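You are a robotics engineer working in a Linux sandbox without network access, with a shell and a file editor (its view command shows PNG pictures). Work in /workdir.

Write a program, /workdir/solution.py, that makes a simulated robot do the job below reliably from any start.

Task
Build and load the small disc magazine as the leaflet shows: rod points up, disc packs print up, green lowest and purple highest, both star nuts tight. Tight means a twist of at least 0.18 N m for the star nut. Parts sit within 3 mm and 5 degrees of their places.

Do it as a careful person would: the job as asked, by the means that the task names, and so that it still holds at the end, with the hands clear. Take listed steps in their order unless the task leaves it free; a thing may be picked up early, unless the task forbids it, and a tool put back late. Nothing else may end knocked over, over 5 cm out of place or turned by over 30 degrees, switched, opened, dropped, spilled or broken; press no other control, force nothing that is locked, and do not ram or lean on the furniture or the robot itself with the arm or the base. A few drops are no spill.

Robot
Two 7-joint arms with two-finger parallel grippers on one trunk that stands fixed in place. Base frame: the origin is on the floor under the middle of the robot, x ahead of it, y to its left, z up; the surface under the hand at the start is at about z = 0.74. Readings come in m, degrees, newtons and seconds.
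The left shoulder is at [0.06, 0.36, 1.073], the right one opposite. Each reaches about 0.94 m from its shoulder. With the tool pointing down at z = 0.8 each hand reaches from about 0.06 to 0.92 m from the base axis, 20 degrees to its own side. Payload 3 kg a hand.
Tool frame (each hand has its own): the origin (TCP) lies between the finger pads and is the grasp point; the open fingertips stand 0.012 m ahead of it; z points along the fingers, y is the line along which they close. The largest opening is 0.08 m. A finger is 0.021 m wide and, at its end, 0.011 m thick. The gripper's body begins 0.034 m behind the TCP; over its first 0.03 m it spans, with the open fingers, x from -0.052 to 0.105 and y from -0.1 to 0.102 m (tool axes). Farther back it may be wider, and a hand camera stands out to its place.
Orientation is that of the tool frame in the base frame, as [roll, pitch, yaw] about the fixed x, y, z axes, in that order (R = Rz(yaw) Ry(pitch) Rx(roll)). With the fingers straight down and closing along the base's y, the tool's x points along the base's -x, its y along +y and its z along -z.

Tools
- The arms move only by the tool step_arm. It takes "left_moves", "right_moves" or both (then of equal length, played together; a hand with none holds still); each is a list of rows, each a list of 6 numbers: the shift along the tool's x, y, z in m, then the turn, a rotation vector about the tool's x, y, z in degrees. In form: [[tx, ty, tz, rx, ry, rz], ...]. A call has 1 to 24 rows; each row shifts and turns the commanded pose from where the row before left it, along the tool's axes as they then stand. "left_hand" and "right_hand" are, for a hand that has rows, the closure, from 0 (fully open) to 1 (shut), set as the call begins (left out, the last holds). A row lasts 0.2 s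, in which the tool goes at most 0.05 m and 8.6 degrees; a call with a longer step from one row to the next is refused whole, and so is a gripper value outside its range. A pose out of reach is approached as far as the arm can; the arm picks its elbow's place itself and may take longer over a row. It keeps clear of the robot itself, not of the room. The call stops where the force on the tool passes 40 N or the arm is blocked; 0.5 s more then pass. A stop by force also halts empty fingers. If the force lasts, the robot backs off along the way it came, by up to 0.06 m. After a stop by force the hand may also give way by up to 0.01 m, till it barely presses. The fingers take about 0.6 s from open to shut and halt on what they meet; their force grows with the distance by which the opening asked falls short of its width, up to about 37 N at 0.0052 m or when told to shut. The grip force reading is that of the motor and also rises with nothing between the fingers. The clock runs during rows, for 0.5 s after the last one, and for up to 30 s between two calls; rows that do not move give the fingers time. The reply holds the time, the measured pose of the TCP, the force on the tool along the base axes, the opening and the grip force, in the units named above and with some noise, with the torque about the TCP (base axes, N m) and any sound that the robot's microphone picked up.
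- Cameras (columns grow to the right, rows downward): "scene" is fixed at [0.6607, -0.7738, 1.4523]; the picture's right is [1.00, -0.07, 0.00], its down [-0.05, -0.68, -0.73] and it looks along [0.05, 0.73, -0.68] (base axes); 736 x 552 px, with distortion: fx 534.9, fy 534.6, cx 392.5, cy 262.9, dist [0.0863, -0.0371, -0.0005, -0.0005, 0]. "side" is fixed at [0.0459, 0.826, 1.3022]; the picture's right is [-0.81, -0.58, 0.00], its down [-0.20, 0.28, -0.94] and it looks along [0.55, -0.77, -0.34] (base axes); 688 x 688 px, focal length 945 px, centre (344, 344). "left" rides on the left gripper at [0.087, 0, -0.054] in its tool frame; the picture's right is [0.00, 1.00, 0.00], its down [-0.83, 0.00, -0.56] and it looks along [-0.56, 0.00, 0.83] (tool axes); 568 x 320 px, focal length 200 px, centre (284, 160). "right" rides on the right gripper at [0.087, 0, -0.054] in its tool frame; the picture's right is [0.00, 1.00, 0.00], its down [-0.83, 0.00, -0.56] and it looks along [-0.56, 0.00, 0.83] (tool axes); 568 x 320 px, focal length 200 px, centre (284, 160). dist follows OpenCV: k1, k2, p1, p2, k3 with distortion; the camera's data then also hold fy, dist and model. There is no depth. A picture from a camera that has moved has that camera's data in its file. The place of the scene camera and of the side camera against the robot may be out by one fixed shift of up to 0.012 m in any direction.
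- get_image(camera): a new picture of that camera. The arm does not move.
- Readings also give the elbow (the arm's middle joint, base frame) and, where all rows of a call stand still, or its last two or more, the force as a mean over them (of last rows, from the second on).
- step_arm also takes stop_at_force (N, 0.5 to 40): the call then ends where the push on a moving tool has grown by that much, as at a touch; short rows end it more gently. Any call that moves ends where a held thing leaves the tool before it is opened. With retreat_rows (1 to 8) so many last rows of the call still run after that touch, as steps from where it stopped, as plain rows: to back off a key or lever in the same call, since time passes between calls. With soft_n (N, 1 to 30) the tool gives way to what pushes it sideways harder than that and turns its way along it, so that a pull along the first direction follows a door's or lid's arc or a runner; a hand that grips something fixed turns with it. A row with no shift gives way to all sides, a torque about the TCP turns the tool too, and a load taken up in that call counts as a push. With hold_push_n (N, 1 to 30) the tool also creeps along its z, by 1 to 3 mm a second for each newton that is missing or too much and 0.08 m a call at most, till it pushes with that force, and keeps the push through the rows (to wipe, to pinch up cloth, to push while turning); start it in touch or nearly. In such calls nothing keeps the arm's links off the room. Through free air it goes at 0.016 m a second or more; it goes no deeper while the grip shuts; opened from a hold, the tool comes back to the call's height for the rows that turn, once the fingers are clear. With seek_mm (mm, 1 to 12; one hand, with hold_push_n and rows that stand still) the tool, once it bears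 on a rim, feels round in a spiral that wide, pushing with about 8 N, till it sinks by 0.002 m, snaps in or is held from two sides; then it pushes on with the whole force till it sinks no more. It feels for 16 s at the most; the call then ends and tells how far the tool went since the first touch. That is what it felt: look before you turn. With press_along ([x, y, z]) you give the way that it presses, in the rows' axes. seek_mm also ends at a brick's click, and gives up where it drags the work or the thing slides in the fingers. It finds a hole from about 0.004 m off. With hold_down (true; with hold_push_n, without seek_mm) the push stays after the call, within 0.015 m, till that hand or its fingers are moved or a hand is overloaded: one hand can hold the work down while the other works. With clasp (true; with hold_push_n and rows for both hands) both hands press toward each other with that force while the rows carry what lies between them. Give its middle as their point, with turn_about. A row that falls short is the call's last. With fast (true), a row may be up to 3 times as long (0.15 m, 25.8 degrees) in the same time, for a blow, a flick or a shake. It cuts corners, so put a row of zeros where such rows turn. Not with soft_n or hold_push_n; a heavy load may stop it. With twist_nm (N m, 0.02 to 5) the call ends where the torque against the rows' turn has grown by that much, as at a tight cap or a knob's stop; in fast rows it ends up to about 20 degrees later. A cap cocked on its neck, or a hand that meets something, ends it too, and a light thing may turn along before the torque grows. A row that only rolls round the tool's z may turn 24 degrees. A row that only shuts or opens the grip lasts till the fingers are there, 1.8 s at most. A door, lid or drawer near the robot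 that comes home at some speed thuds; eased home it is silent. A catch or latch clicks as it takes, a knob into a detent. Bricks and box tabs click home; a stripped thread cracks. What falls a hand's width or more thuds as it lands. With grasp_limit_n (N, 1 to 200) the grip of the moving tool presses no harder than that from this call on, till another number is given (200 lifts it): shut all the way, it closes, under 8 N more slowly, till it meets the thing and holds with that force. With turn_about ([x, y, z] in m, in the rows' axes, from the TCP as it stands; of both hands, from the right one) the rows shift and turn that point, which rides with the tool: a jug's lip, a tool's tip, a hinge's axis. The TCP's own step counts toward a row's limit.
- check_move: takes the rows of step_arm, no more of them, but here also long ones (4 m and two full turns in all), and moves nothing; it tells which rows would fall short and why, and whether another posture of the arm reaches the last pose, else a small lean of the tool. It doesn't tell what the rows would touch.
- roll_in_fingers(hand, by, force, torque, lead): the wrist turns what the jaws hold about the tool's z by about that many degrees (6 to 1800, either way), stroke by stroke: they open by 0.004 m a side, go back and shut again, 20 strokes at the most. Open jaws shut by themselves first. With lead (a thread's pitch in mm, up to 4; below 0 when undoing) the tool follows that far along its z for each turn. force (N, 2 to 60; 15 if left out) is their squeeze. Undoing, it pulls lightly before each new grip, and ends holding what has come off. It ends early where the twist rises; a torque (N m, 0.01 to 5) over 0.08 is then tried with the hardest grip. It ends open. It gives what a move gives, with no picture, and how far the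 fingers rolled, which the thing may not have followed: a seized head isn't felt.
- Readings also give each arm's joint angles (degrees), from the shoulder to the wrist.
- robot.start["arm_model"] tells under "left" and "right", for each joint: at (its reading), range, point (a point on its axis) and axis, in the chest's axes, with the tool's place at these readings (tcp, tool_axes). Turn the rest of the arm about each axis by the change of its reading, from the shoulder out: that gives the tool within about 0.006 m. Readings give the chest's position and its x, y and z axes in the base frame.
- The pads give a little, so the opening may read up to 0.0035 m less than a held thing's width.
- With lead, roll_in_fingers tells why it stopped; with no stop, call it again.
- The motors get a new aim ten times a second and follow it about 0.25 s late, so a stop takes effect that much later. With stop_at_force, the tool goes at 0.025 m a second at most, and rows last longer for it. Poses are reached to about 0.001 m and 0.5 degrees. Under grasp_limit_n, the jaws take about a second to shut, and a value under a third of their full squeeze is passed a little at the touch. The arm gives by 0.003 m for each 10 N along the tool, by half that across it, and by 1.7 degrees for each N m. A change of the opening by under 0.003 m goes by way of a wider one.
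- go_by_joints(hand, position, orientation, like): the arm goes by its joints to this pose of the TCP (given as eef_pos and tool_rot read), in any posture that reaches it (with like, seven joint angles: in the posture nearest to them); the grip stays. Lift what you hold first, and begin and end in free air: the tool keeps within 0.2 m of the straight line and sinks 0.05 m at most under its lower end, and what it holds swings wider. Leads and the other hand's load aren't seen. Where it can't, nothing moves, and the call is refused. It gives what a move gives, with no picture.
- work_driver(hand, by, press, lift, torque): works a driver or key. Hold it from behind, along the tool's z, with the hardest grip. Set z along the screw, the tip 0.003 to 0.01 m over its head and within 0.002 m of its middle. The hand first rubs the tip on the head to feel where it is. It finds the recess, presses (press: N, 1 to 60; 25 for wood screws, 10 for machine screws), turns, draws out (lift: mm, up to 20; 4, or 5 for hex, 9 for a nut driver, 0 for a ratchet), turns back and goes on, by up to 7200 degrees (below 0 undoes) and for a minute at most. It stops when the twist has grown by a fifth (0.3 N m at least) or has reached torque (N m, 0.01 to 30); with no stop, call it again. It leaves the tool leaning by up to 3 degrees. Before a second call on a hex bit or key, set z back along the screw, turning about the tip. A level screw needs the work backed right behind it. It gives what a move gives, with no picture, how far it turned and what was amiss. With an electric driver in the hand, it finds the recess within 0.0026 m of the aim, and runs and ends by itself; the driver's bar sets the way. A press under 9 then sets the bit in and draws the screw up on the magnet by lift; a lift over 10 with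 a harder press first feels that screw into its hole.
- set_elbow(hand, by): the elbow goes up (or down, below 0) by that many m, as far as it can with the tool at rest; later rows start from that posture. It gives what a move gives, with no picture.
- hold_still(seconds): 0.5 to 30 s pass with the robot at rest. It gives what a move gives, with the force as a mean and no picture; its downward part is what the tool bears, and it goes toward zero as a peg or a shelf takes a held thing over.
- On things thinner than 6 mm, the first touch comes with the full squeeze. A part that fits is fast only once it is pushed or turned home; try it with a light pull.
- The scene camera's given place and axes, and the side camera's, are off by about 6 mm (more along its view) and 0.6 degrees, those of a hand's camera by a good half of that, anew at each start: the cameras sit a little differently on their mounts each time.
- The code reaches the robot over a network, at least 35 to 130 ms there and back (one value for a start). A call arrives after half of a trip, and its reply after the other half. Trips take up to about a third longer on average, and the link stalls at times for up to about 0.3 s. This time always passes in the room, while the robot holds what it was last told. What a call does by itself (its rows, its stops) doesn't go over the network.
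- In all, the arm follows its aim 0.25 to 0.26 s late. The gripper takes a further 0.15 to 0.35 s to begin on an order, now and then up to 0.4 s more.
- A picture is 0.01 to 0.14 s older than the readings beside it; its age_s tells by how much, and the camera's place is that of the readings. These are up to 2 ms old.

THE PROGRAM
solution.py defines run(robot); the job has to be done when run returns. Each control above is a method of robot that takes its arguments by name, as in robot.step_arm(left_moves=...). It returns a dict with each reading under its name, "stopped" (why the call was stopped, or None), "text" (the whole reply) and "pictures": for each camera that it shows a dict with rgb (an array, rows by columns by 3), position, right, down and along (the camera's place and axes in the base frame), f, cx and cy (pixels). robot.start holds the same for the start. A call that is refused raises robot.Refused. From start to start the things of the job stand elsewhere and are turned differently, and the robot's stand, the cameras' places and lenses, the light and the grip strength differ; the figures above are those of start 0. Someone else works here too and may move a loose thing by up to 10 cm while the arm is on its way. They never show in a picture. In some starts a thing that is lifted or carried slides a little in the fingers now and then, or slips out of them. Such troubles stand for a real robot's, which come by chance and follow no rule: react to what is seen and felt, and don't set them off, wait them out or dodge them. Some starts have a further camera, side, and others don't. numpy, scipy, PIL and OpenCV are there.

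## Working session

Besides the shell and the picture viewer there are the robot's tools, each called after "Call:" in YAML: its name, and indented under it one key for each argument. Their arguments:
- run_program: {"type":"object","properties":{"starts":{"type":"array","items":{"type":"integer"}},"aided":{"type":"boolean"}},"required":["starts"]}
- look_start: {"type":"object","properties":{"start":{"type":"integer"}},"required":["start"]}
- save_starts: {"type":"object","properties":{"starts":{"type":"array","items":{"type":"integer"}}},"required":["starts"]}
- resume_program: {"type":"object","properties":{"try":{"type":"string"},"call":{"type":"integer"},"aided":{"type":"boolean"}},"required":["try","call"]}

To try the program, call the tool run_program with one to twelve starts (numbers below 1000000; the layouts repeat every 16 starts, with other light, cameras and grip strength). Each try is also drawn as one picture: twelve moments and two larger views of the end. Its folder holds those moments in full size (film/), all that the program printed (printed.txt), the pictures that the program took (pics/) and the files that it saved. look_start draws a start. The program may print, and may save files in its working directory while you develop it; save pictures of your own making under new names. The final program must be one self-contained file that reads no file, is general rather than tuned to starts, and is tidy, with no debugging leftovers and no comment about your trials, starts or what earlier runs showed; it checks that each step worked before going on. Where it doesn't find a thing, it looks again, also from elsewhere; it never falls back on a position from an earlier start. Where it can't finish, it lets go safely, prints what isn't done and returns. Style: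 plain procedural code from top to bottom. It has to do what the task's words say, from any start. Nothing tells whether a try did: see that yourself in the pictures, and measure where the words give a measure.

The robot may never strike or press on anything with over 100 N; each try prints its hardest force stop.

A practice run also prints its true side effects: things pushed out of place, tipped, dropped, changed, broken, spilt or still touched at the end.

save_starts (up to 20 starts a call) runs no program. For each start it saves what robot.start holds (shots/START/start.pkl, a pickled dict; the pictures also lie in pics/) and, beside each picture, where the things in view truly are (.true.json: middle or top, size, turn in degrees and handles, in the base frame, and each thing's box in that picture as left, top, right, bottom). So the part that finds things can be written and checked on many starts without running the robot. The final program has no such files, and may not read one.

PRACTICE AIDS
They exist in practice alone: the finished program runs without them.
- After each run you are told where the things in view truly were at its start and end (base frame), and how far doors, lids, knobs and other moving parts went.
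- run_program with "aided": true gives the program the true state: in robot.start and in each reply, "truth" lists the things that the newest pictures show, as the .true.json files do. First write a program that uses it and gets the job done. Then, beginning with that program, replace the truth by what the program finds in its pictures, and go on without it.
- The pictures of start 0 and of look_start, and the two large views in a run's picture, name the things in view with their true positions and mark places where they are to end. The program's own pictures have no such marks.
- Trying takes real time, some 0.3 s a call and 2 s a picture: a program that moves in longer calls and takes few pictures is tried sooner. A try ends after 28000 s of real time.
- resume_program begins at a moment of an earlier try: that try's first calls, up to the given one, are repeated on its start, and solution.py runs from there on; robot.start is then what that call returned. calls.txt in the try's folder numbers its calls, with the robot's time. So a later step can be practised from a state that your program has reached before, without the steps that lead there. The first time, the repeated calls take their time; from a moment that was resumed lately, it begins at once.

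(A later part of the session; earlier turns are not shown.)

View /workdir/runs/002_start13/pics/000_scene.png

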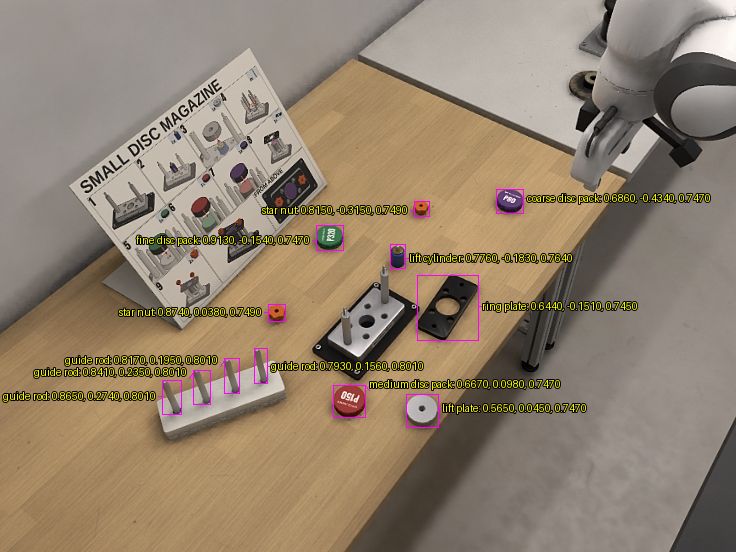

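```bash
cd /workdir; cat > geo.py <<'E'
import numpy as np, cv2, pickle, json
def proj(p,X):
    X=np.atleast_2d(np.asarray(X,float))-np.asarray(p['position'])
    x=X@np.asarray(p['right']);y=X@np.asarray(p['down']);z=X@np.asarray(p['along'])
    x=x/z;y=y/z
    if p.get('dist') is not None:
        k1,k2,p1,p2,k3=p['dist'];r=x*x+y*y;g=1+k1*r+k2*r*r+k3*r**3
        x,y=x*g+2*p1*x*y+p2*(r+2*x*x),y*g+p1*(r+2*y*y)+2*p2*x*y
    return np.c_[p['cx']+p['f']*x,p['cy']+p.get('fy',p['f'])*y]
def ray(p,uv):
    uv=np.atleast_2d(np.asarray(uv,float))
    K=np.array([[p['f'],0,p['cx']],[0,p.get('fy',p['f']),p['cy']],[0,0,1]])
    d=np.asarray(p.get('dist',np.zeros(5)),float)
    n=cv2.undistortPoints(uv.reshape(-1,1,2),K,d).reshape(-1,2)
    return n[:,:1]*np.asarray(p['right'])+n[:,1:]*np.asarray(p['down'])+np.asarray(p['along'])
def onz(p,uv,z):
    r=ray(p,uv);o=np.asarray(p['position'])
    return o+r*((z-o[2])/r[:,2:])
def tri(obs):
    A=np.zeros((3,3));b=np.zeros(3)
    for p,uv in obs:
        r=ray(p,uv)[0];r/=np.linalg.norm(r);M=np.eye(3)-np.outer(r,r);A+=M;b+=M@np.asarray(p['position'])
    return np.linalg.solve(A,b)
E
python3 -c "
from geo import *
d=pickle.load(open('shots/0/start.pkl','rb'));P=d['pictures']
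print(tri([(P['scene'],(411,267)),(P['side'],(301,444))]))
print(tri([(P['scene'],(407,207)),(P['side'],(274,389))]))
print(tri([(P['scene'],(412,243)),(P['side'],(325,364))]))
for s in range(16):
    d=pickle.load(open(f'shots/{s}/start.pkl','rb'));P=d['pictures']
    print(s,P['scene']['position'],P['scene']['f'],P['side']['position'],P['side']['f'],P['side']['rgb'].shape,'dist' in P['side'])
"
```

```text
[ 0.74470223 -0.05136828  0.75893231]
[0.74056807 0.00491244 0.8570495 ]
[ 0.73930889 -0.09731615  0.85835892]
0 [ 0.6607 -0.7738  1.4523] 534.9 [0.0459 0.826  1.3022] 945.1 (688, 688, 3) False
1 [ 0.5399 -0.6256  1.8346] 765.3 [ 0.7166 -0.6403  1.2221] 606.6 (688, 688, 3) False
2 [ 1.0771 -0.426   1.5876] 599.7 [ 0.3987 -0.839   1.1644] 751.4 (688, 688, 3) False
3 [ 0.4804 -0.6625  1.6146] 560.1 [0.1342 0.5296 1.27  ] 668.3 (688, 688, 3) False
4 [0.9616 0.5609 1.524 ] 564.8 [ 0.4061 -0.6666  1.2507] 664.5 (688, 688, 3) False
5 [ 1.0079 -0.4207  1.6437] 765.3 [0.1105 0.7137 1.1548] 577.6 (688, 688, 3) False
6 [ 0.7659 -0.6945  1.531 ] 553.3 [0.1447 0.488  1.2461] 696.8 (688, 688, 3) False
7 [ 0.6311 -0.9594  1.4199] 541.9 [0.4103 0.6058 1.1239] 650.9 (688, 688, 3) False
8 [0.9645 0.6444 1.4446] 702.5 [0.0453 0.5679 1.1688] 837.8 (688, 688, 3) False
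9 [ 0.3901 -1.1636  1.6324] 765.3 [ 0.0837 -0.7939  1.1113] 634.3 (688, 688, 3) False
10 [ 0.699  -0.7802  1.4965] 533.2 [0.5207 1.1124 1.3697] 945.1 (688, 688, 3) False
11 [0.6562 0.714  1.3661] 607.6 [0.0659 0.9262 1.3268] 945.1 (688, 688, 3) False
12 [ 1.1049 -0.3766  1.605 ] 554.6 [0.4255 0.693  1.1741] 700.3 (688, 688, 3) False
13 [0.2605 0.5493 1.815 ] 765.3 [ 0.076  -0.7025  1.208 ] 637.2 (688, 688, 3) False
14 [0.3571 0.6895 1.3374] 717.7 [ 0.0407 -0.9397  1.1616] 945.1 (688, 688, 3) False
15 [ 1.1029 -0.4078  1.6363] 616.7 [0.1522 0.7254 1.1172] 559.5 (688, 688, 3) False
```

```bash
cd /workdir; cat > solution.py <<'E'
import numpy as np, pickle, os, sys, time
from scipy.spatial.transform import Rotation as Rot

def run(robot):
    print(os.getcwd(), sys.path[:3], os.listdir('.'))
    S = {'r': robot.start}
    shots = []
    def pose(h):
        r = S['r']
        return np.array(r[h+'_eef_pos']), Rot.from_euler('xyz', r[h+'_tool_rot'], degrees=True)
    def down(yaw, pitch=0):
        return Rot.from_euler('z', yaw, degrees=True)*Rot.from_euler('xyz',[180,0,180],degrees=True)*Rot.from_euler('y', pitch, degrees=True)
    def go(h, p, R, **kw):
        for _ in range(3):
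            p0, R0 = pose(h)
            dv = (R0.inv()*R).as_rotvec()
            n = int(max(1, np.ceil(np.linalg.norm(p-p0)/0.045), np.ceil(np.degrees(np.linalg.norm(dv))/8)))
            rows = []
            Rc = R0
            for i in range(min(n,24)):
                rows.append(list(Rc.inv().apply((np.array(p)-p0)/n))+list(np.degrees(dv/n)))
                Rc = Rc*Rot.from_rotvec(dv/n)
            t=time.time()
            S['r'] = robot.step_arm(**{h+'_moves': rows}, **kw)
            p1,R1 = pose(h)
            print('go',h,np.round(p,4),'err mm',np.round((p1-p)*1000,1),np.round(np.degrees((R.inv()*R1).as_rotvec()),2),S['r']['stopped'],list(S['r']['pictures']),S['r']['time'],round(time.time()-t,2))
            if n<=24: break
    def shot(h):
        t=time.time()
        r = robot.get_image(camera=h)
        if not shots: print(r['text'], list(r))
        shots.append((h, {k:v for k,v in S['r'].items() if k!='pictures'}, r['pictures'][h], r.get('truth')))
        print('shot',time.time()-t)
    B = np.array([0.742,-0.048,0])
    go('left', np.array([0.5,0.4,1.04]), down(0))
    print(S['r']['text'])
    for yaw,dx,z in [(0,0,1.0),(0,0.0,0.92),(0,0.03,0.89),(45,0,0.92),(90,0,0.92),(90,0,0.89),(-45,0,0.92),(-90,0,0.92)]:
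        R=down(yaw)
        go('right', B+[0,0,z]-R.apply([dx,0,0]), R)
        shot('right')
    for x,y,z,yaw in [(0.756,-0.41,0.92,0),(0.756,-0.41,0.82,0),(0.756,-0.41,0.80,60),(0.693,-0.297,0.80,0),(0.747,-0.152,0.92,0),(0.747,-0.172,0.80,90),(0.747,-0.172,0.95,90),(0.5,-0.3,1.0,0)]:
        go('right', np.array([x,y,z]), down(yaw)); shot('right')
    for x,y,z,yaw in [(0.82,0.2,0.92,0),(0.82,0.2,0.885,37),(0.70,0.2,0.92,0),(0.653,0.13,0.84,0),(0.643,0.09,0.81,0),(0.643,0.09,0.93,0),(0.742,-0.048,0.93,0),(0.742,-0.048,0.93,-90)]:
        go('left', np.array([x,y,z]), down(yaw)); shot('left')
    shot('scene');shot('side')
    pickle.dump(shots, open('shots.pkl','wb'))
E
```

```text
(no output)
```

Call:
run_program:
  starts: [0]
  aided: true

```text
start 0: the program ran to its end; ended at 52 s after 51 calls; force stops 0; side effects: none; picture: runs/003_start0/film.png
truly, at the start (base frame, m): lift cylinder middle [0.653, 0.13, 0.764], turned 120.0 degrees; lift plate middle [0.643, 0.06, 0.747], turned -76.0 degrees; guide rod middle [0.795, 0.247, 0.801], turned -53.0 degrees; guide rod middle [0.822, 0.21, 0.801], turned -53.0 degrees; guide rod middle [0.85, 0.173, 0.801], turned -53.0 degrees; guide rod middle [0.878, 0.137, 0.801], turned -53.0 degrees; fine disc pack middle [0.66, -0.192, 0.747], turned -25.0 degrees; medium disc pack middle [0.787, -0.256, 0.747], turned -148.0 degrees; coarse disc pack middle [0.693, -0.297, 0.747], turned -18.0 degrees; ring plate middle [0.756, -0.41, 0.745], turned 160.0 degrees; star nut middle [0.747, -0.152, 0.749], turned -12.0 degrees; star nut middle [0.867, -0.063, 0.749], turned -118.0 degrees; rod block middle [0.836, 0.192, 0.754], turned -53.0 degrees
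truly, at the end (base frame, m): lift cylinder middle [0.653, 0.13, 0.764], turned 120.0 degrees; lift plate middle [0.643, 0.06, 0.747], turned -76.0 degrees; guide rod middle [0.795, 0.247, 0.801], turned -53.0 degrees; guide rod middle [0.822, 0.21, 0.801], turned -53.0 degrees; guide rod middle [0.85, 0.173, 0.801], turned -53.0 degrees; guide rod middle [0.878, 0.137, 0.801], turned -53.0 degrees; fine disc pack middle [0.66, -0.192, 0.747], turned -25.0 degrees; medium disc pack middle [0.787, -0.256, 0.747], turned -148.0 degrees; coarse disc pack middle [0.693, -0.297, 0.747], turned -18.0 degrees; ring plate middle [0.756, -0.41, 0.745], turned 160.0 degrees; star nut middle [0.747, -0.152, 0.749], turned -12.0 degrees; star nut middle [0.867, -0.063, 0.749], turned -118.0 degrees; rod block middle [0.836, 0.192, 0.754], turned -53.0 degrees; leaflet middle [1.084, -0.096, 0.873], turned -85.0 degrees
.772 -0.048  0.89 ] err mm [-1.5  2.2  0.5] [-0.   0.1  0. ] None [] 5.8 0.67
shot 1.6008386611938477
go right [ 0.742 -0.048  0.92 ] err mm [ 0.6 -0.9 -0.9] [ 0.4 -0.2  0. ] None [] 7.6 1.61
shot 1.0834901332855225
go right [ 0.742 -0.048  0.92 ] err mm [-0.3 -0.1 -1.5] [-0.3 -0.2 -0.3] None [] 9.5 1.35
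shot 1.1374061107635498
go right [ 0.742 -0.048  0.89 ] err mm [0.3 0.5 1.9] [ 0.2 -0.2  0.2] None [] 10.5 0.81
shot 1.145686388015747
go right [ 0.742 -0.048  0.92 ] err mm [0.3 0.1 0.4] [0.1 0.  0.1] None [] 14.5 2.3
shot 1.4284162521362305
go right [ 0.742 -0.048  0.92 ] err mm [ 0.4  0.1 -0.2] [ 0.1  0.1 -0. ] None [] 16.4 1.38
shot 1.2592723369598389
go right [ 0.756 -0.41   0.92 ] err mm [ 1.7  2.4 -0.8] [ 0.2 -0.  -0. ] None [] 20.2 1.99
shot 1.374434232711792
go right [ 0.756 -0.41   0.82 ] err mm [ 0.  -1.1  1. ] [ 0.2 -0.  -0. ] None [] 22.1 1.14
shot 0.9578824043273926
go right [ 0.756 -0.41   0.8  ] err mm [-1.2 -1.8  0.9] [ 0.1 -0.  -0.3] None [] 24.4 1.75
shot 0.9975566864013672
go right [ 0.693 -0.297  0.8  ] err mm [0.2 1.1 1.3] [-0.4 -0.1  0.3] None [] 26.7 1.8
shot 1.4486777782440186
go right [ 0.747 -0.152  0.92 ] err mm [ 0.8  0.7 -1.3] [ 0.2  0.4 -0.1] None [] 28.3 0.92
shot 1.0188076496124268
go right [ 0.747 -0.172  0.8  ] err mm [ 0.6 -0.2  0.2] [ 0.4 -0.  -0.2] None [] 31.3 1.99
shot 1.0641615390777588
go right [ 0.747 -0.172  0.95 ] err mm [-0.7 -0.3 -1.7] [ 0.  -0.1  0.1] None [] 32.7 1.15
shot 1.509732961654663
go right [ 0.5 -0.3  1. ] err mm [ 2.  -0.4  2.5] [-0.   0.3  0.2] None [] 36.5 2.16
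shot 1.0055627822875977
go left [0.82 0.2  0.92] err mm [ 3.6  3.3 -0.2] [-0.  -0.   0.1] None [] 39.2 1.82
shot 1.4279115200042725
go left [0.82  0.2   0.885] err mm [-1.3 -1.2  1.1] [ 0.1  0.1 -0.6] None [] 40.8 1.14
shot 1.0906901359558105
go left [0.7  0.2  0.92] err mm [-0.7  1.7 -1.7] [-0.1 -0.2  0.3] None [] 43.2 1.7
shot 1.076355218887329
go left [0.653 0.13  0.84 ] err mm [-1.5 -0.8  1.8] [-0.2  0.4  0.2] None [] 45.1 1.31
shot 1.4832408428192139
go left [0.643 0.09  0.81 ] err mm [ 1.3 -0.4 -0.4] [-0.2 -0.1  0.2] None [] 46.1 0.88
shot 1.1759557723999023
go left [0.643 0.09  0.93 ] err mm [0.4 0.6 0.6] [ 0.3 -0.1 -0.3] None [] 47.3 0.95
shot 1.1005299091339111
go left [ 0.742 -0.048  0.93 ] err mm [-1.3 -0.6 -1.1] [-0.   0.3  0.1] None [] 49.0 1.27
shot 1.1060411930084229
go left [ 0.742 -0.048  0.93 ] err mm [0.3 1.3 1. ] [-0.2 -0.   0. ] None [] 52.2 2.38
shot 1.5779504776000977
shot 1.7820487022399902
shot 1.8580646514892578
```

```bash
cd /workdir; ls runs/003_start0 runs/003_start0/pics | head -30; head -c 4500 runs/003_start0/printed.txt; head -5 runs/003_start0/calls.txt
cat > sheet.py <<'E'
import sys,pickle,numpy as np,cv2
def sheet(ims,out,cols=2,scale=1.6):
    ims=[cv2.resize(i,None,fx=scale,fy=scale,interpolation=cv2.INTER_CUBIC) for i in ims]
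    h=max(i.shape[0] for i in ims);w=max(i.shape[1] for i in ims)
    rows=(len(ims)+cols-1)//cols
    W=np.zeros((rows*h,cols*w,3),np.uint8)
    for k,i in enumerate(ims):
        W[k//cols*h:k//cols*h+i.shape[0],k%cols*w:k%cols*w+i.shape[1]]=i
    cv2.imwrite(out,W[...,::-1])
E
python3 -c "
from sheet import *
s=pickle.load(open('runs/003_start0/shots.pkl','rb'))
sheet([x[2]['rgb'] for x in s[:6]],'v/a.png')
sheet([x[2]['rgb'] for x in s[8:14]],'v/b.png')
sheet([x[2]['rgb'] for x in s[16:24] if 1][:8],'v/c.png')
"
```

```text
runs/003_start0:
calls.txt
film
film.png
pics
printed.txt
shots.pkl
solution.py

runs/003_start0/pics:
000_left.json
000_left.png
000_right.json
000_right.png
000_scene.json
000_scene.png
000_side.json
000_side.png
003_right.json
003_right.png
005_right.json
005_right.png
008_right.json
008_right.png
010_right.json
010_right.png
012_right.json
012_right.png
014_right.json
014_right.png
go left [0.5  0.4  1.04] err mm [-2.3 -1.  -0.2] [ 0.2 -0.1  0.1] None [] 1.8 1.24
time: 1.8
left_eef_pos: [0.4977, 0.399, 1.0398]
left_tool_rot: [-179.8, 0.1, 179.9]
left_contact_force: [0.1, -0.5, -0.7]
left_torque: [0.03, 0.01, 0.01]
left_width: 0.0802
left_grasp_force: 0.0
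left_joint angles: [4.2, -16.7, -9.1, 141.5, -3.0, 55.0, -2.9]
left_elbow: [0.05, 0.3737, 1.4009]
right_eef_pos: [0.5778, -0.2315, 1.1144]
right_tool_rot: [180.0, 0.0, 180.0]
right_contact_force: [-0.5, -0.3, -0.3]
right_torque: [0.03, 0.0, 0.01]
right_width: 0.0803
right_grasp_force: 0.0
right_joint angles: [8.7, -4.1, 5.1, 116.9, 0.4, 67.2, 13.7]
right_elbow: [0.1155, -0.3422, 1.395]
left joints allow a turn about the tool's z of: [250.0, -130.0]
chest position: [0.0, -0.0001, 1.073]
chest axes: [[1.0, 0.0001, -0.0001], [-0.0001, 1.0, 0.0001], [0.0001, -0.0001, 1.0]]
go right [ 0.742 -0.048  1.   ] err mm [ 0.8 -0.8  1.2] [0.1 0.1 0.1] None [] 3.7 1.42
taken ['stopped', 'text', 'taken', 'truth', 'pictures']
shot 1.1631557941436768
go right [ 0.742 -0.048  0.92 ] err mm [ 0.2 -0.2 -0.1] [0. 0. 0.] None [] 4.9 0.81
shot 1.0839102268218994
go right [ 0.772 -0.048  0.89 ] err mm [-1.5  2.2  0.5] [-0.   0.1  0. ] None [] 5.8 0.67
shot 1.6008386611938477
go right [ 0.742 -0.048  0.92 ] err mm [ 0.6 -0.9 -0.9] [ 0.4 -0.2  0. ] None [] 7.6 1.61
shot 1.0834901332855225
go right [ 0.742 -0.048  0.92 ] err mm [-0.3 -0.1 -1.5] [-0.3 -0.2 -0.3] None [] 9.5 1.35
shot 1.1374061107635498
go right [ 0.742 -0.048  0.89 ] err mm [0.3 0.5 1.9] [ 0.2 -0.2  0.2] None [] 10.5 0.81
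shot 1.145686388015747
go right [ 0.742 -0.048  0.92 ] err mm [0.3 0.1 0.4] [0.1 0.  0.1] None [] 14.5 2.3
shot 1.4284162521362305
go right [ 0.742 -0.048  0.92 ] err mm [ 0.4  0.1 -0.2] [ 0.1  0.1 -0. ] None [] 16.4 1.38
shot 1.2592723369598389
go right [ 0.756 -0.41   0.92 ] err mm [ 1.7  2.4 -0.8] [ 0.2 -0.  -0. ] None [] 20.2 1.99
shot 1.374434232711792
go right [ 0.756 -0.41   0.82 ] err mm [ 0.  -1.1  1. ] [ 0.2 -0.  -0. ] None [] 22.1 1.14
shot 0.9578824043273926
go right [ 0.756 -0.41   0.8  ] err mm [-1.2 -1.8  0.9] [ 0.1 -0.  -0.3] None [] 24.4 1.75
shot 0.9975566864013672
go right [ 0.693 -0.297  0.8  ] err mm [0.2 1.1 1.3] [-0.4 -0.1  0.3] None [] 26.7 1.8
shot 1.4486777782440186
go right [ 0.747 -0.152  0.92 ] err mm [ 0.8  0.7 -1.3] [ 0.2  0.4 -0.1] None [] 28.3 0.92
shot 1.0188076496124268
go right [ 0.747 -0.172  0.8  ] err mm [ 0.6 -0.2  0.2] [ 0.4 -0.  -0.2] None [] 31.3 1.99
shot 1.0641615390777588
go right [ 0.747 -0.172  0.95 ] err mm [-0.7 -0.3 -1.7] [ 0.  -0.1  0.1] None [] 32.7 1.15
shot 1.509732961654663
go right [ 0.5 -0.3  1. ] err mm [ 2.  -0.4  2.5] [-0.   0.3  0.2] None [] 36.5 2.16
shot 1.0055627822875977
go left [0.82 0.2  0.92] err mm [ 3.6  3.3 -0.2] [-0.  -0.   0.1] None [] 39.2 1.82
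shot 1.4279115200042725
go left [0.82  0.2   0.885] err mm [-1.3 -1.2  1.1] [ 0.1  0.1 -0.6] None [] 40.8 1.14
shot 1.0906901359558105
go left [0.7  0.2  0.92] err mm [-0.7  1.7 -1.7] [-0.1 -0.2  0.3] None [] 43.2 1.7
shot 1.076355218887329
go left [0.653 0.13  0.84 ] err mm [-1.5 -0.8  1.8] [-0.2  0.4  0.2] None [] 45.1 1.31
shot 1.4832408428192139
go left [0.643 0.09  0.81 ] err mm [ 1.3 -0.4 -0.4] [-0.2 -0.1  0.2] None [] 46.1 0.88
shot 1.1759557723999023
go left [0.643 0.09  0.93 ] err mm [0.4 0.6 0.6] [ 0.3 -0.1 -0.3] None [] 47.3 0.95
shot 1.1005299091339111
go left [ 0.742 -0.048  0.93 ] err mm [-1.3 -0.6 -1.1] [-0.   0.3  0.1] None [] 49.0 1.27
shot 1.1060411930084229
go left [ 0.742 -0.048  0.93 ] err mm [0.3 1.3 1. ] [-0.2 -0.   0. ] None [] 52.2 2.38
shot 1.5779504776000977
shot 1.7820487022399902
shot 1.8580646514892578
1 1.8 s step_arm
2 3.7 s step_arm
3 3.8 s get_image
4 4.9 s step_arm
5 4.9 s get_image
```

View /workdir/v/a.png

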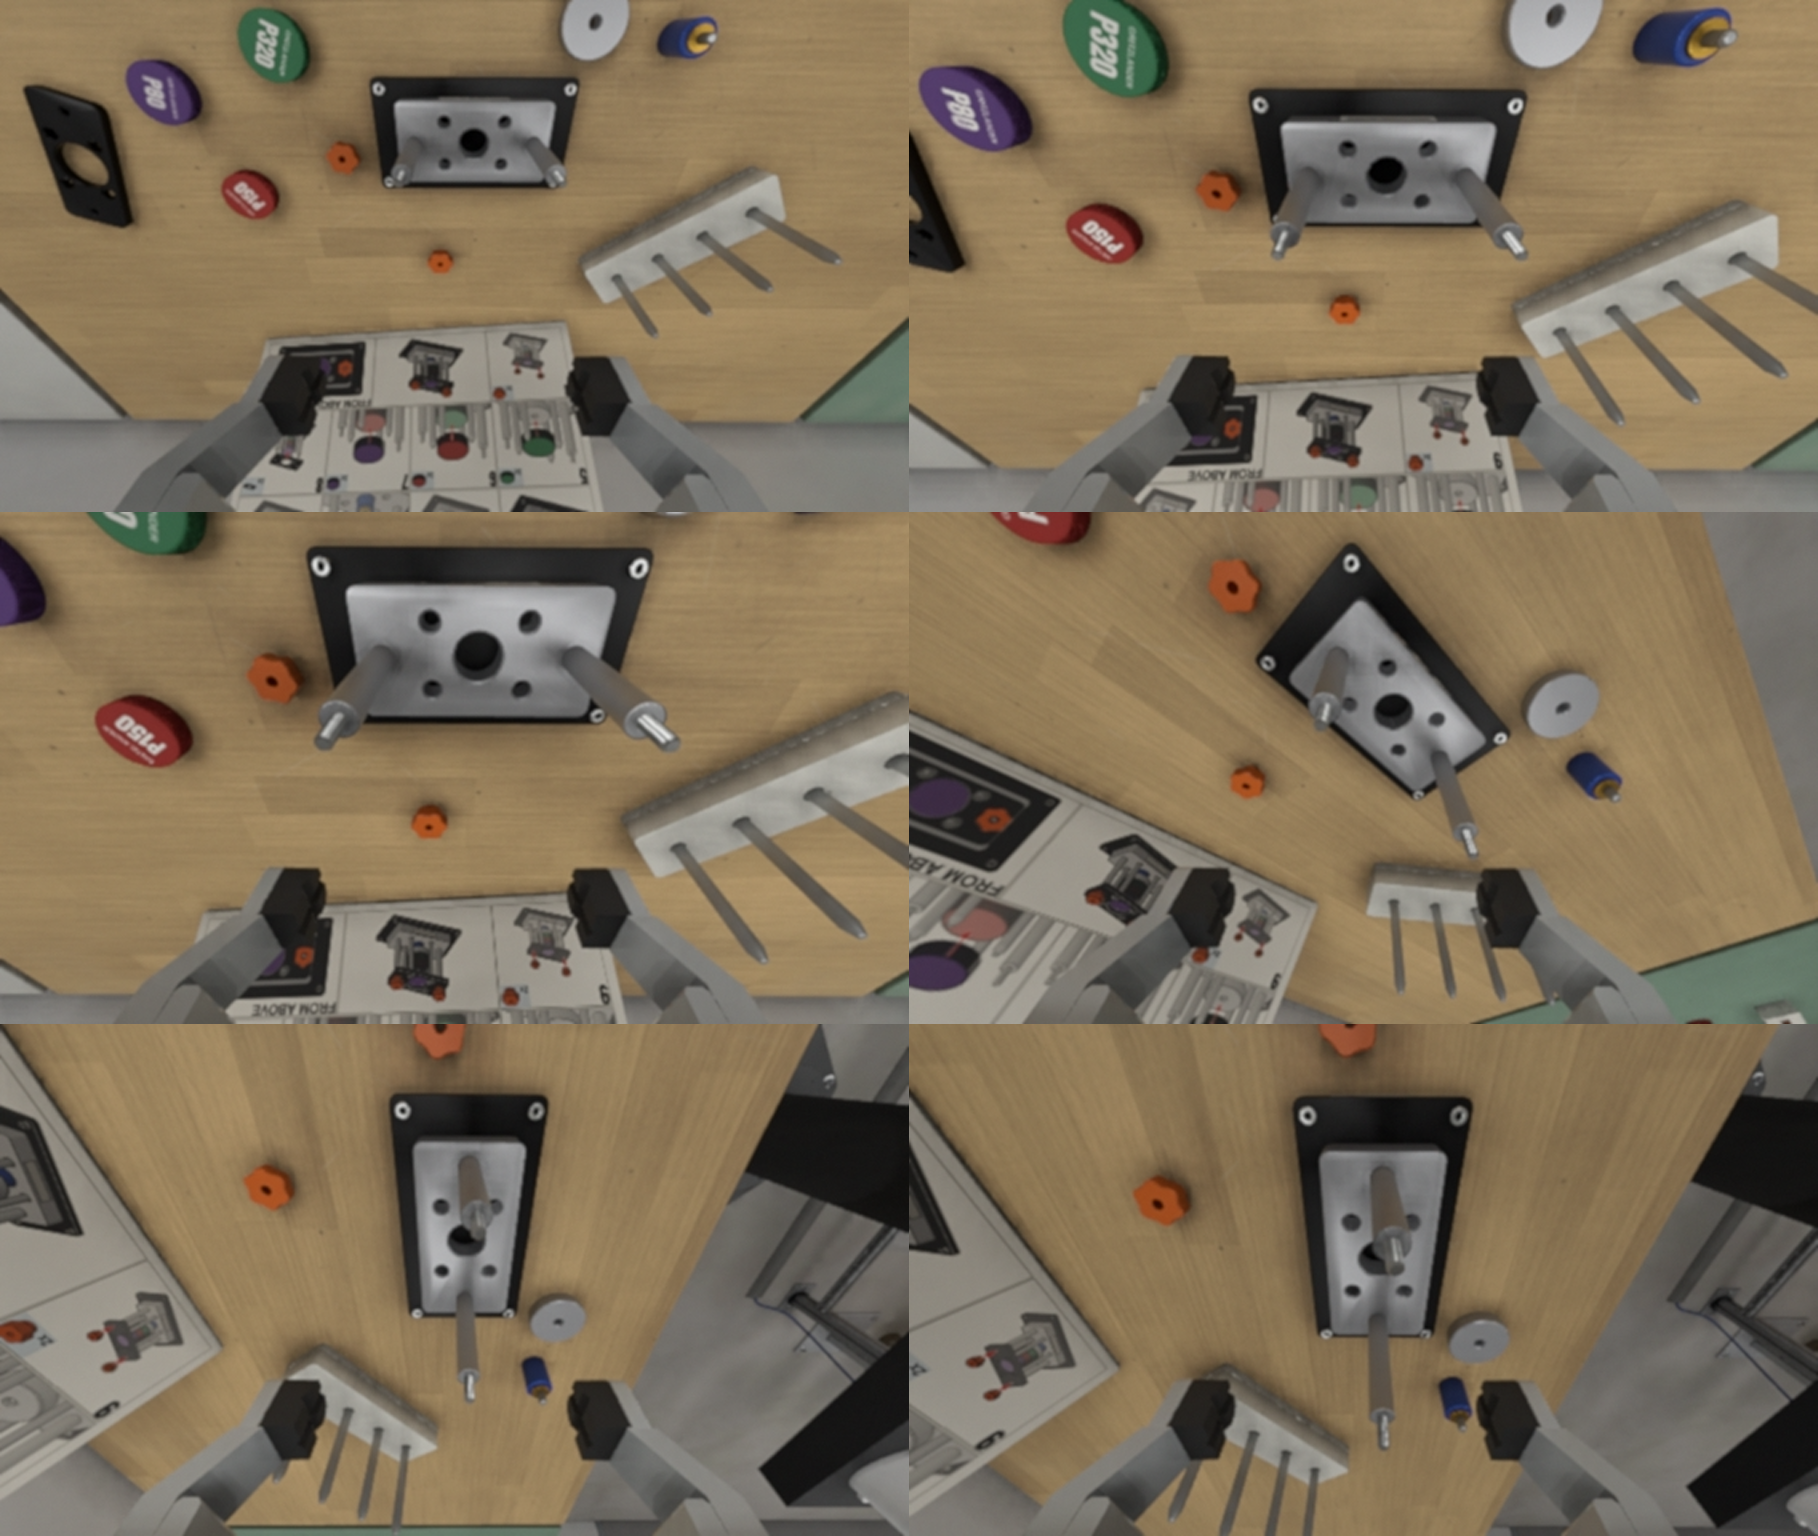

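View /workdir/v/b.png

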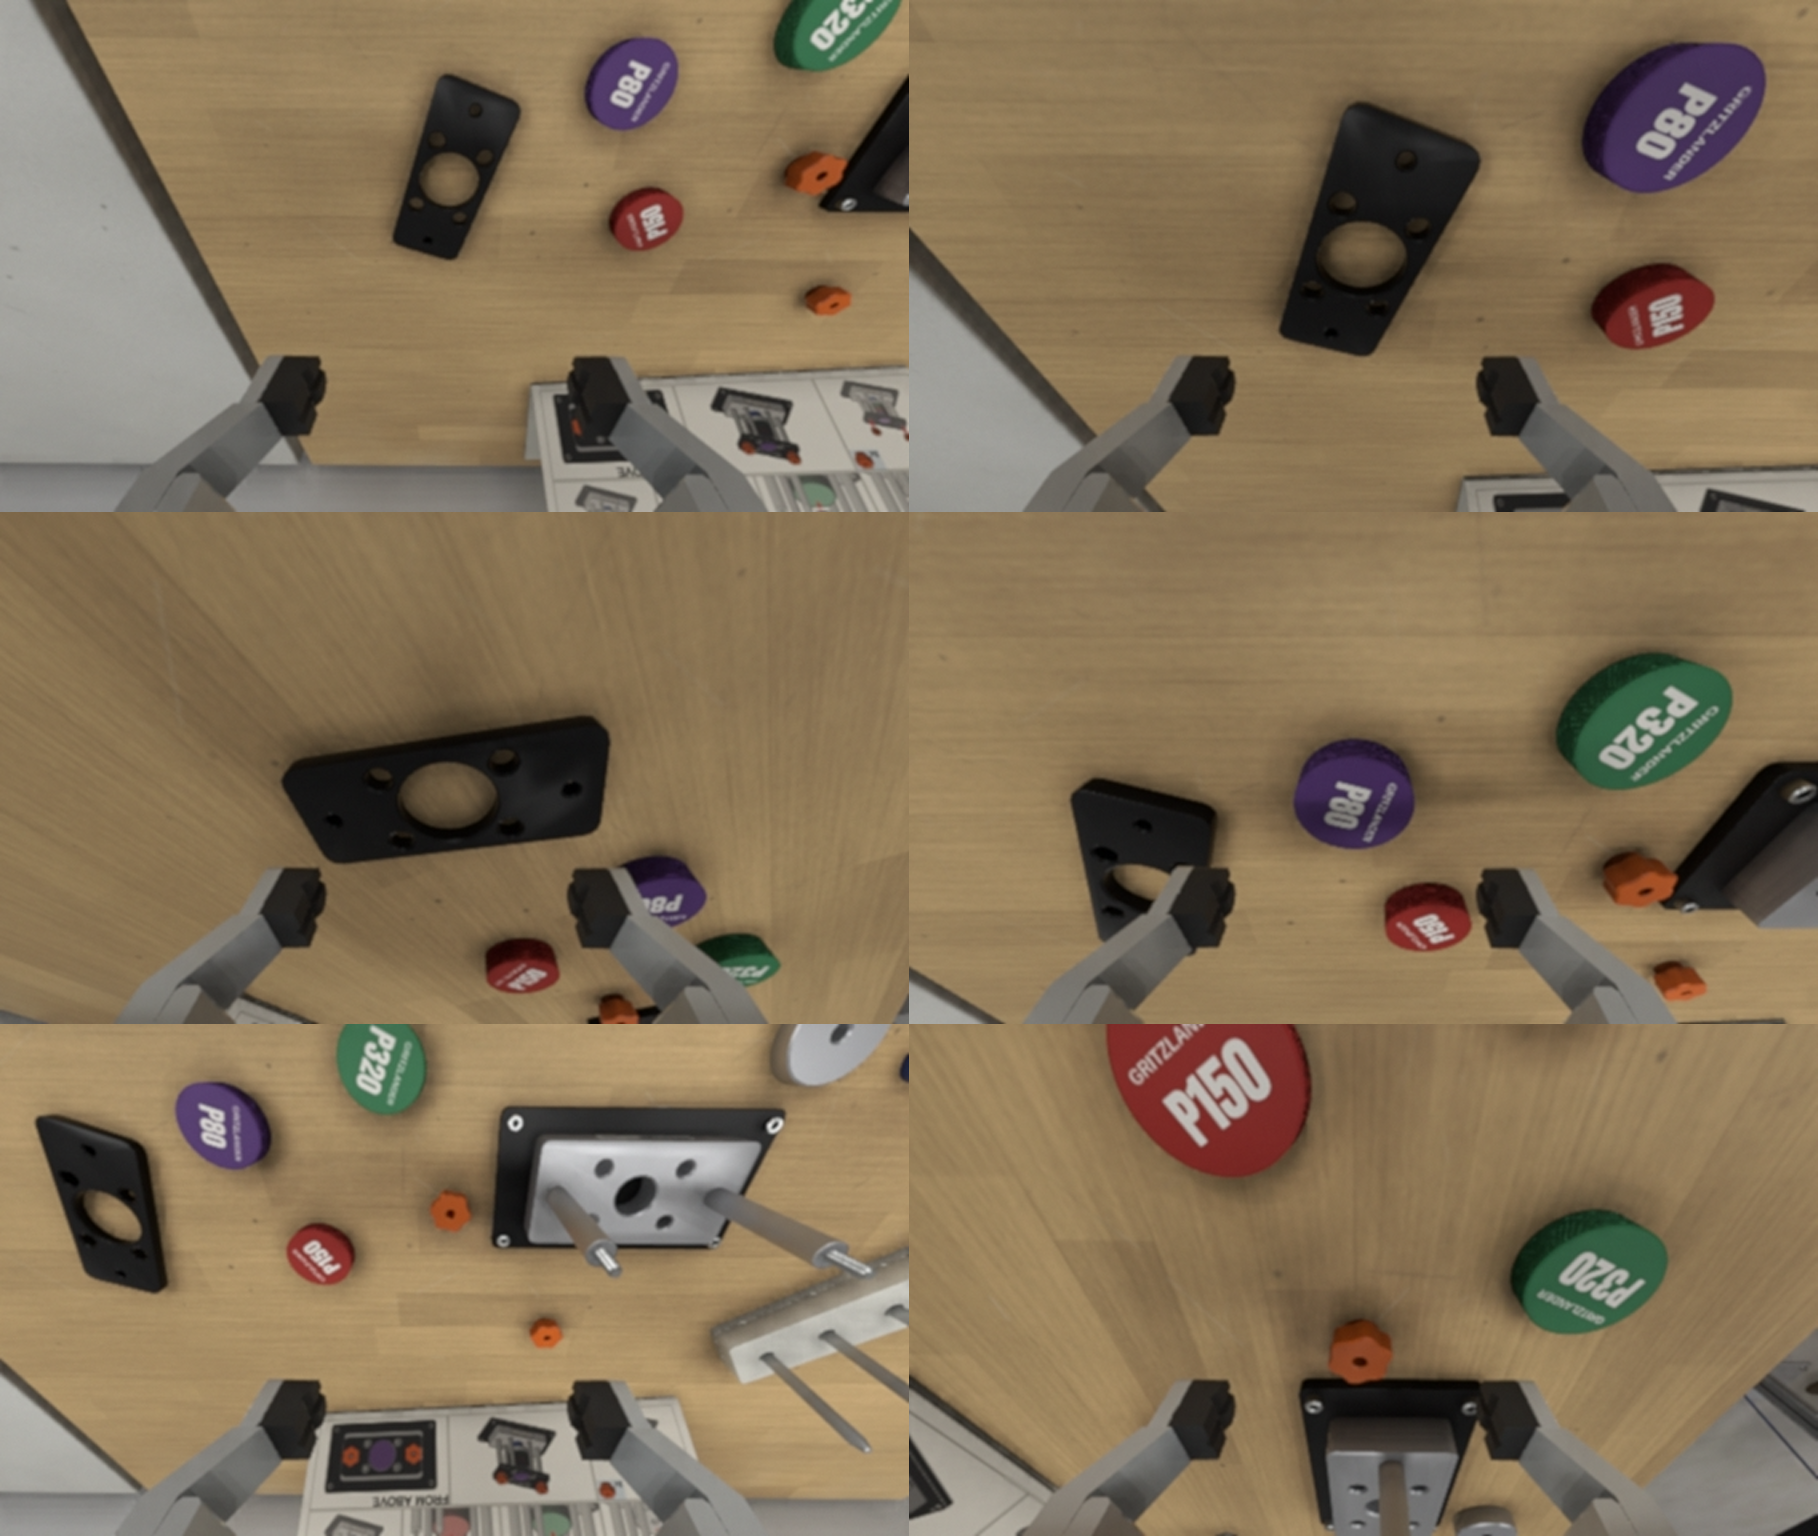

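View /workdir/v/c.png

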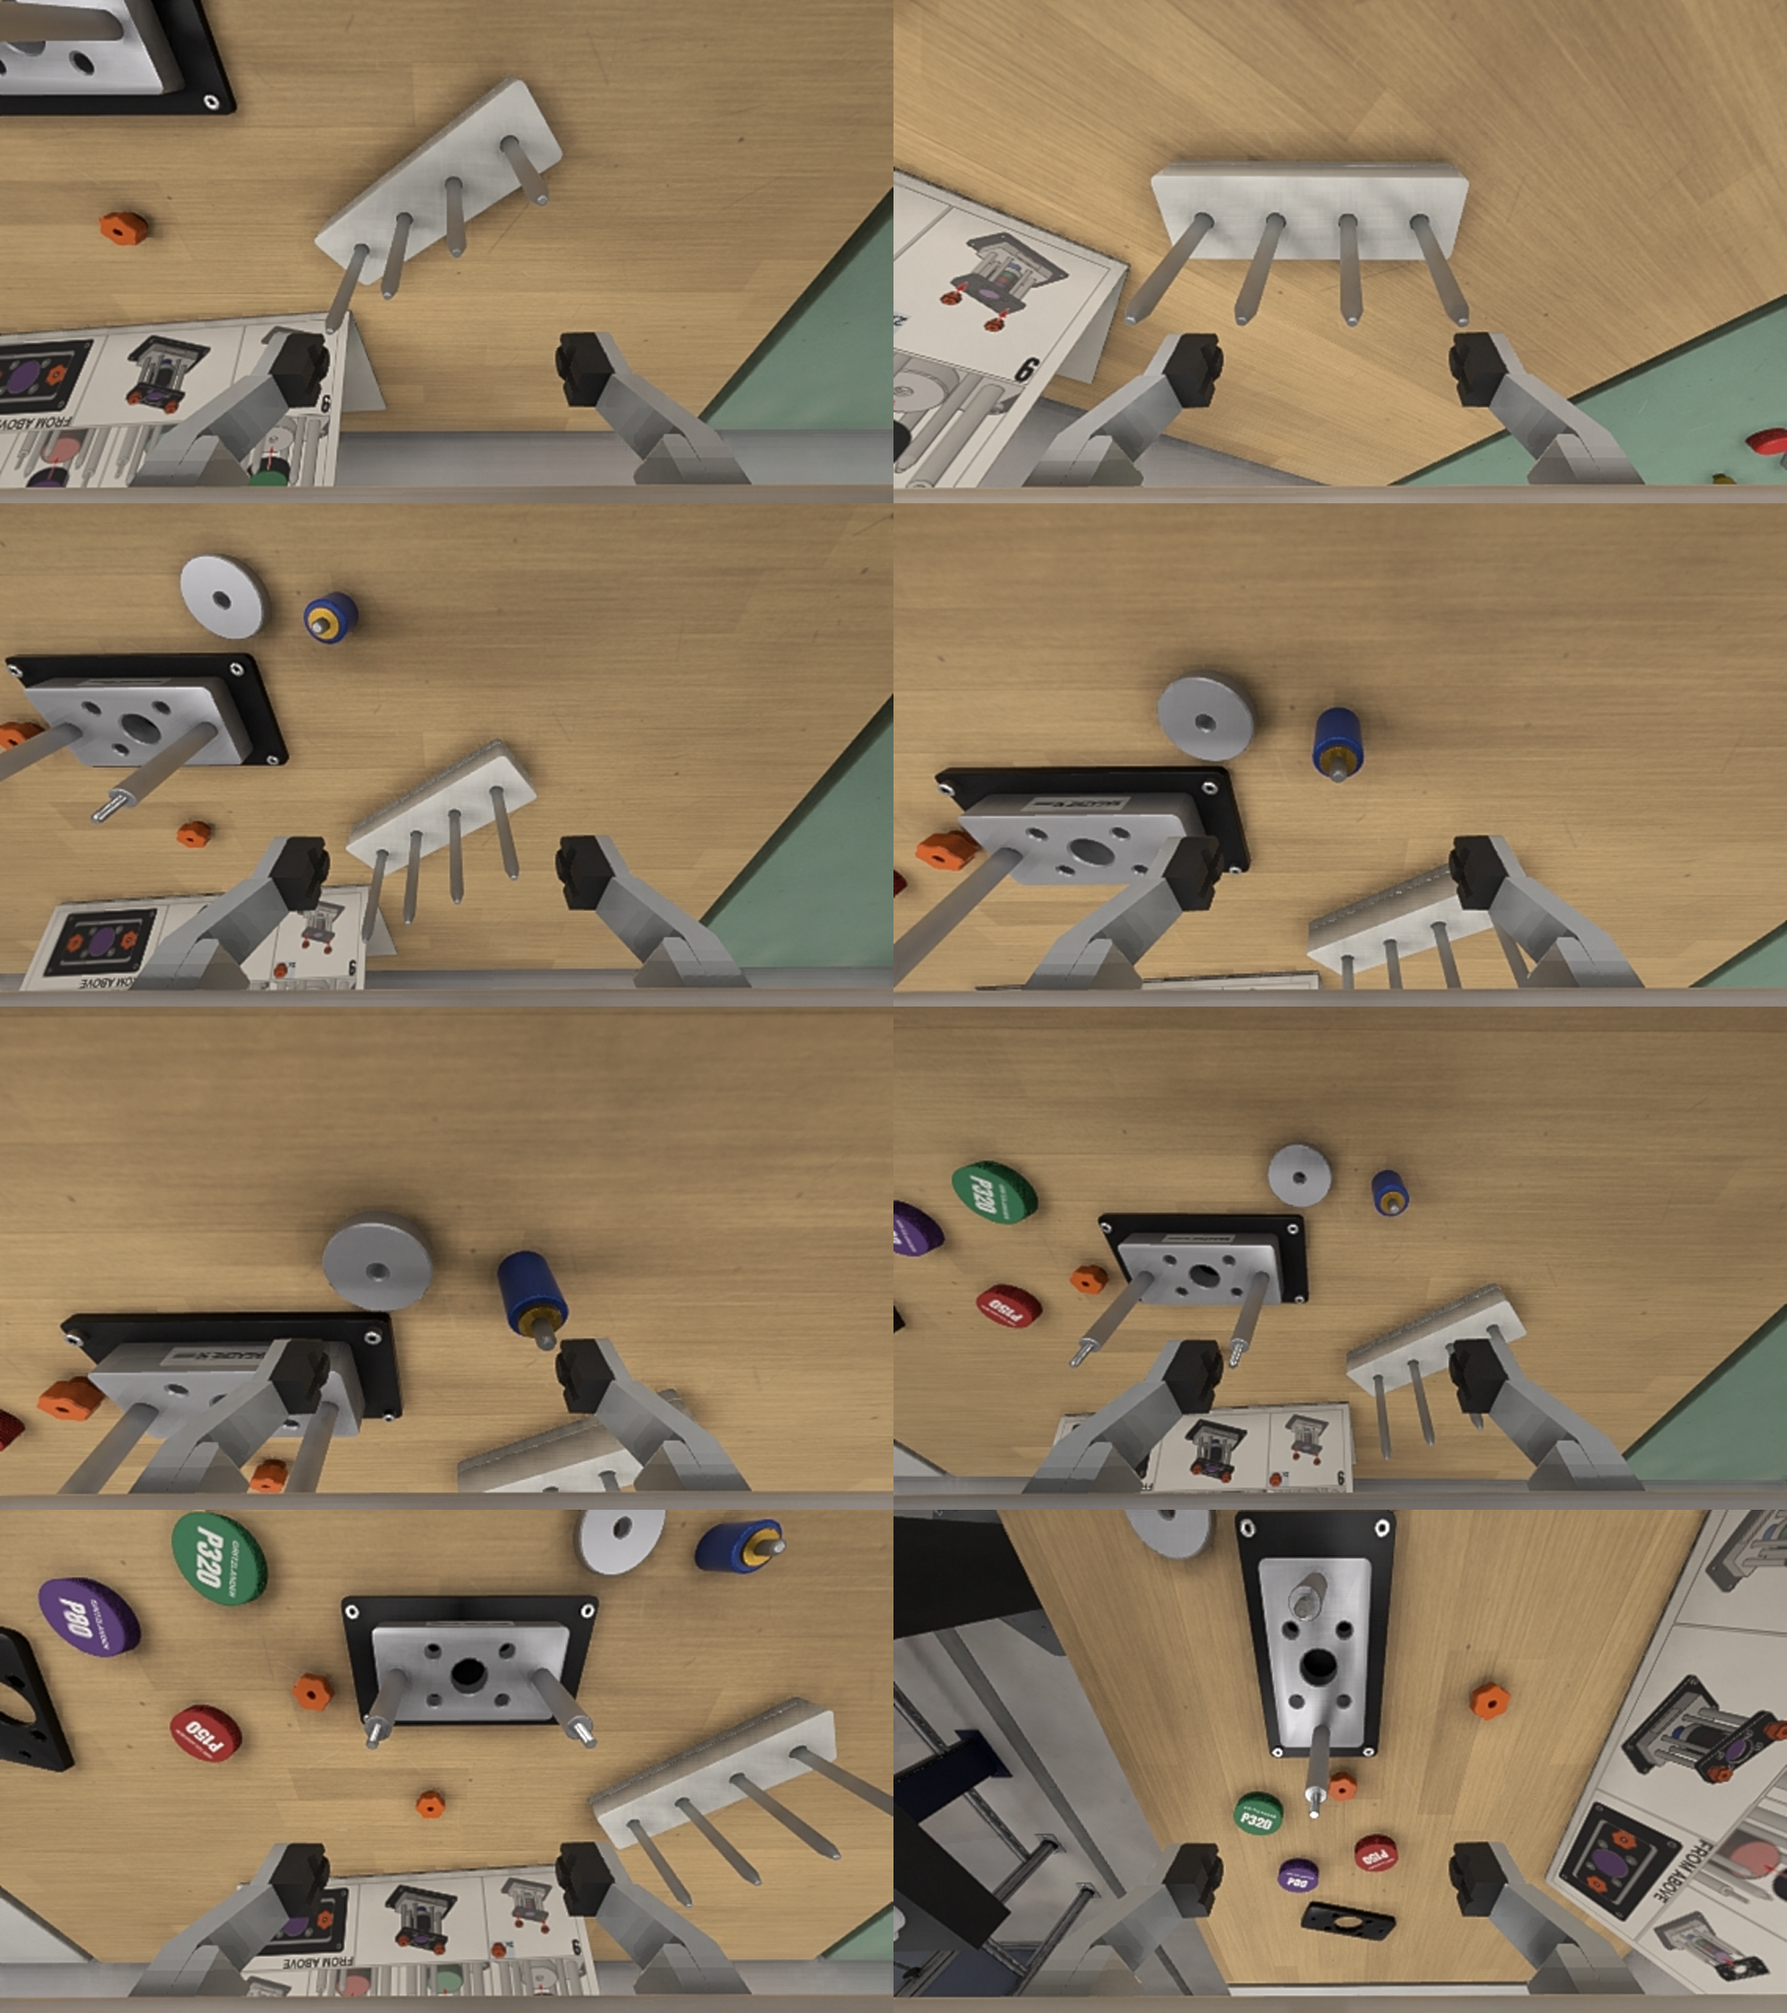

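```bash
cd /workdir; cat > ortho.py <<'E'
from geo import *
def ortho(p,c,z,half,res,yaw=0):
    hx,hy=half
    u=np.arange(-hy,hy,res)+res/2;v=np.arange(-hx,hx,res)+res/2
    U,V=np.meshgrid(u,v)
    a=np.radians(yaw);ca,sa=np.cos(a),np.sin(a)
    lx=-V;ly=-U
    X=np.stack([c[0]+ca*lx-sa*ly,c[1]+sa*lx+ca*ly,np.full_like(U,z)],-1).reshape(-1,3)
    uv=proj(p,X).reshape(U.shape+(2,)).astype(np.float32)-0.5
    return cv2.remap(p['rgb'],uv[...,0],uv[...,1],cv2.INTER_CUBIC)
E
python3 -c "
from ortho import *
from sheet import sheet
ims=[]
for s in range(16):
    d=pickle.load(open(f'shots/{s}/start.pkl','rb'));P=d['pictures']
    im=ortho(P['scene'],(0.8,-0.05),0.765,(0.3,0.55),0.0025).copy()
    for x in np.arange(0.5,1.11,0.1): r=int((1.1-x)/0.0025);cv2.line(im,(0,r),(8,r),(255,255,0))
    for y in np.arange(-0.6,0.51,0.1): c=int((0.5-y)/0.0025);cv2.line(im,(c,232),(c,240),(255,255,0) if abs(y)>.01 else (255,0,0))
    for sy in (0.36,-0.36): cv2.circle(im,(int((0.5-sy)/0.0025),int((1.1-0.06)/0.0025)),int(0.795/0.0025),(0,255,255),1)
    cv2.putText(im,str(s),(10,20),0,0.7,(255,255,255),2)
    ims.append(im)
sheet(ims,'v/a.png',4,1.1)
"
python3 -c "
import json,glob,numpy as np
for s in range(16):
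    th={}
    for f in glob.glob(f'shots/{s}/pics/*.true.json'):
        for t in json.load(open(f))['things']: th[(t['name'],tuple(t['centre']))]=t
    o=[]
    for (n,c) in th:
        if n in('rod block','vane block'):continue
        dl=np.hypot(c[0]-.06,c[1]-.36);dr=np.hypot(c[0]-.06,c[1]+.36)
        if min(dl,dr)>0.785:o.append((round(min(dl,dr),3),n[:12],'L' if dl<dr else 'R'))
    print(s,' '.join(f'{a}{c}:{b}' for a,b,c in sorted(o)[::-1]))
"
```

```text
0 0.86R:star nut 0.848L:guide rod 0.812L:guide rod
1 0.859L:star nut 0.841L:lift plate 0.817R:ring plate 0.802L:lift cylinde
2 0.81R:coarse disc 
3 0.837R:ring plate 0.807L:guide rod 0.796R:coarse disc 
4 0.881L:star nut 0.825L:lift plate 0.789L:star nut
5 0.825L:guide rod 0.819R:coarse disc  0.804L:guide rod
6 0.826L:guide rod 0.817L:guide rod 0.81L:guide rod 0.806L:guide rod
7 0.83L:guide rod 0.818L:guide rod 0.809L:guide rod 0.803L:guide rod 0.791R:lift cylinde
8 0.846L:star nut 0.846L:guide rod 0.829R:coarse disc  0.815L:guide rod 0.797R:ring plate
9 0.834R:star nut 0.821R:ring plate
10 0.816L:lift cylinde 0.797R:star nut
11 0.872L:star nut 0.863R:ring plate 0.805L:star nut 0.802R:fine disc pa
12 0.801R:star nut 0.793L:lift plate
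13 0.878R:fine disc pa 0.875L:star nut 0.81L:guide rod 0.791L:guide rod
14 0.821L:medium disc  0.802R:star nut 0.797L:guide rod
15 0.884L:lift cylinde 0.882R:medium disc  0.821L:star nut
```

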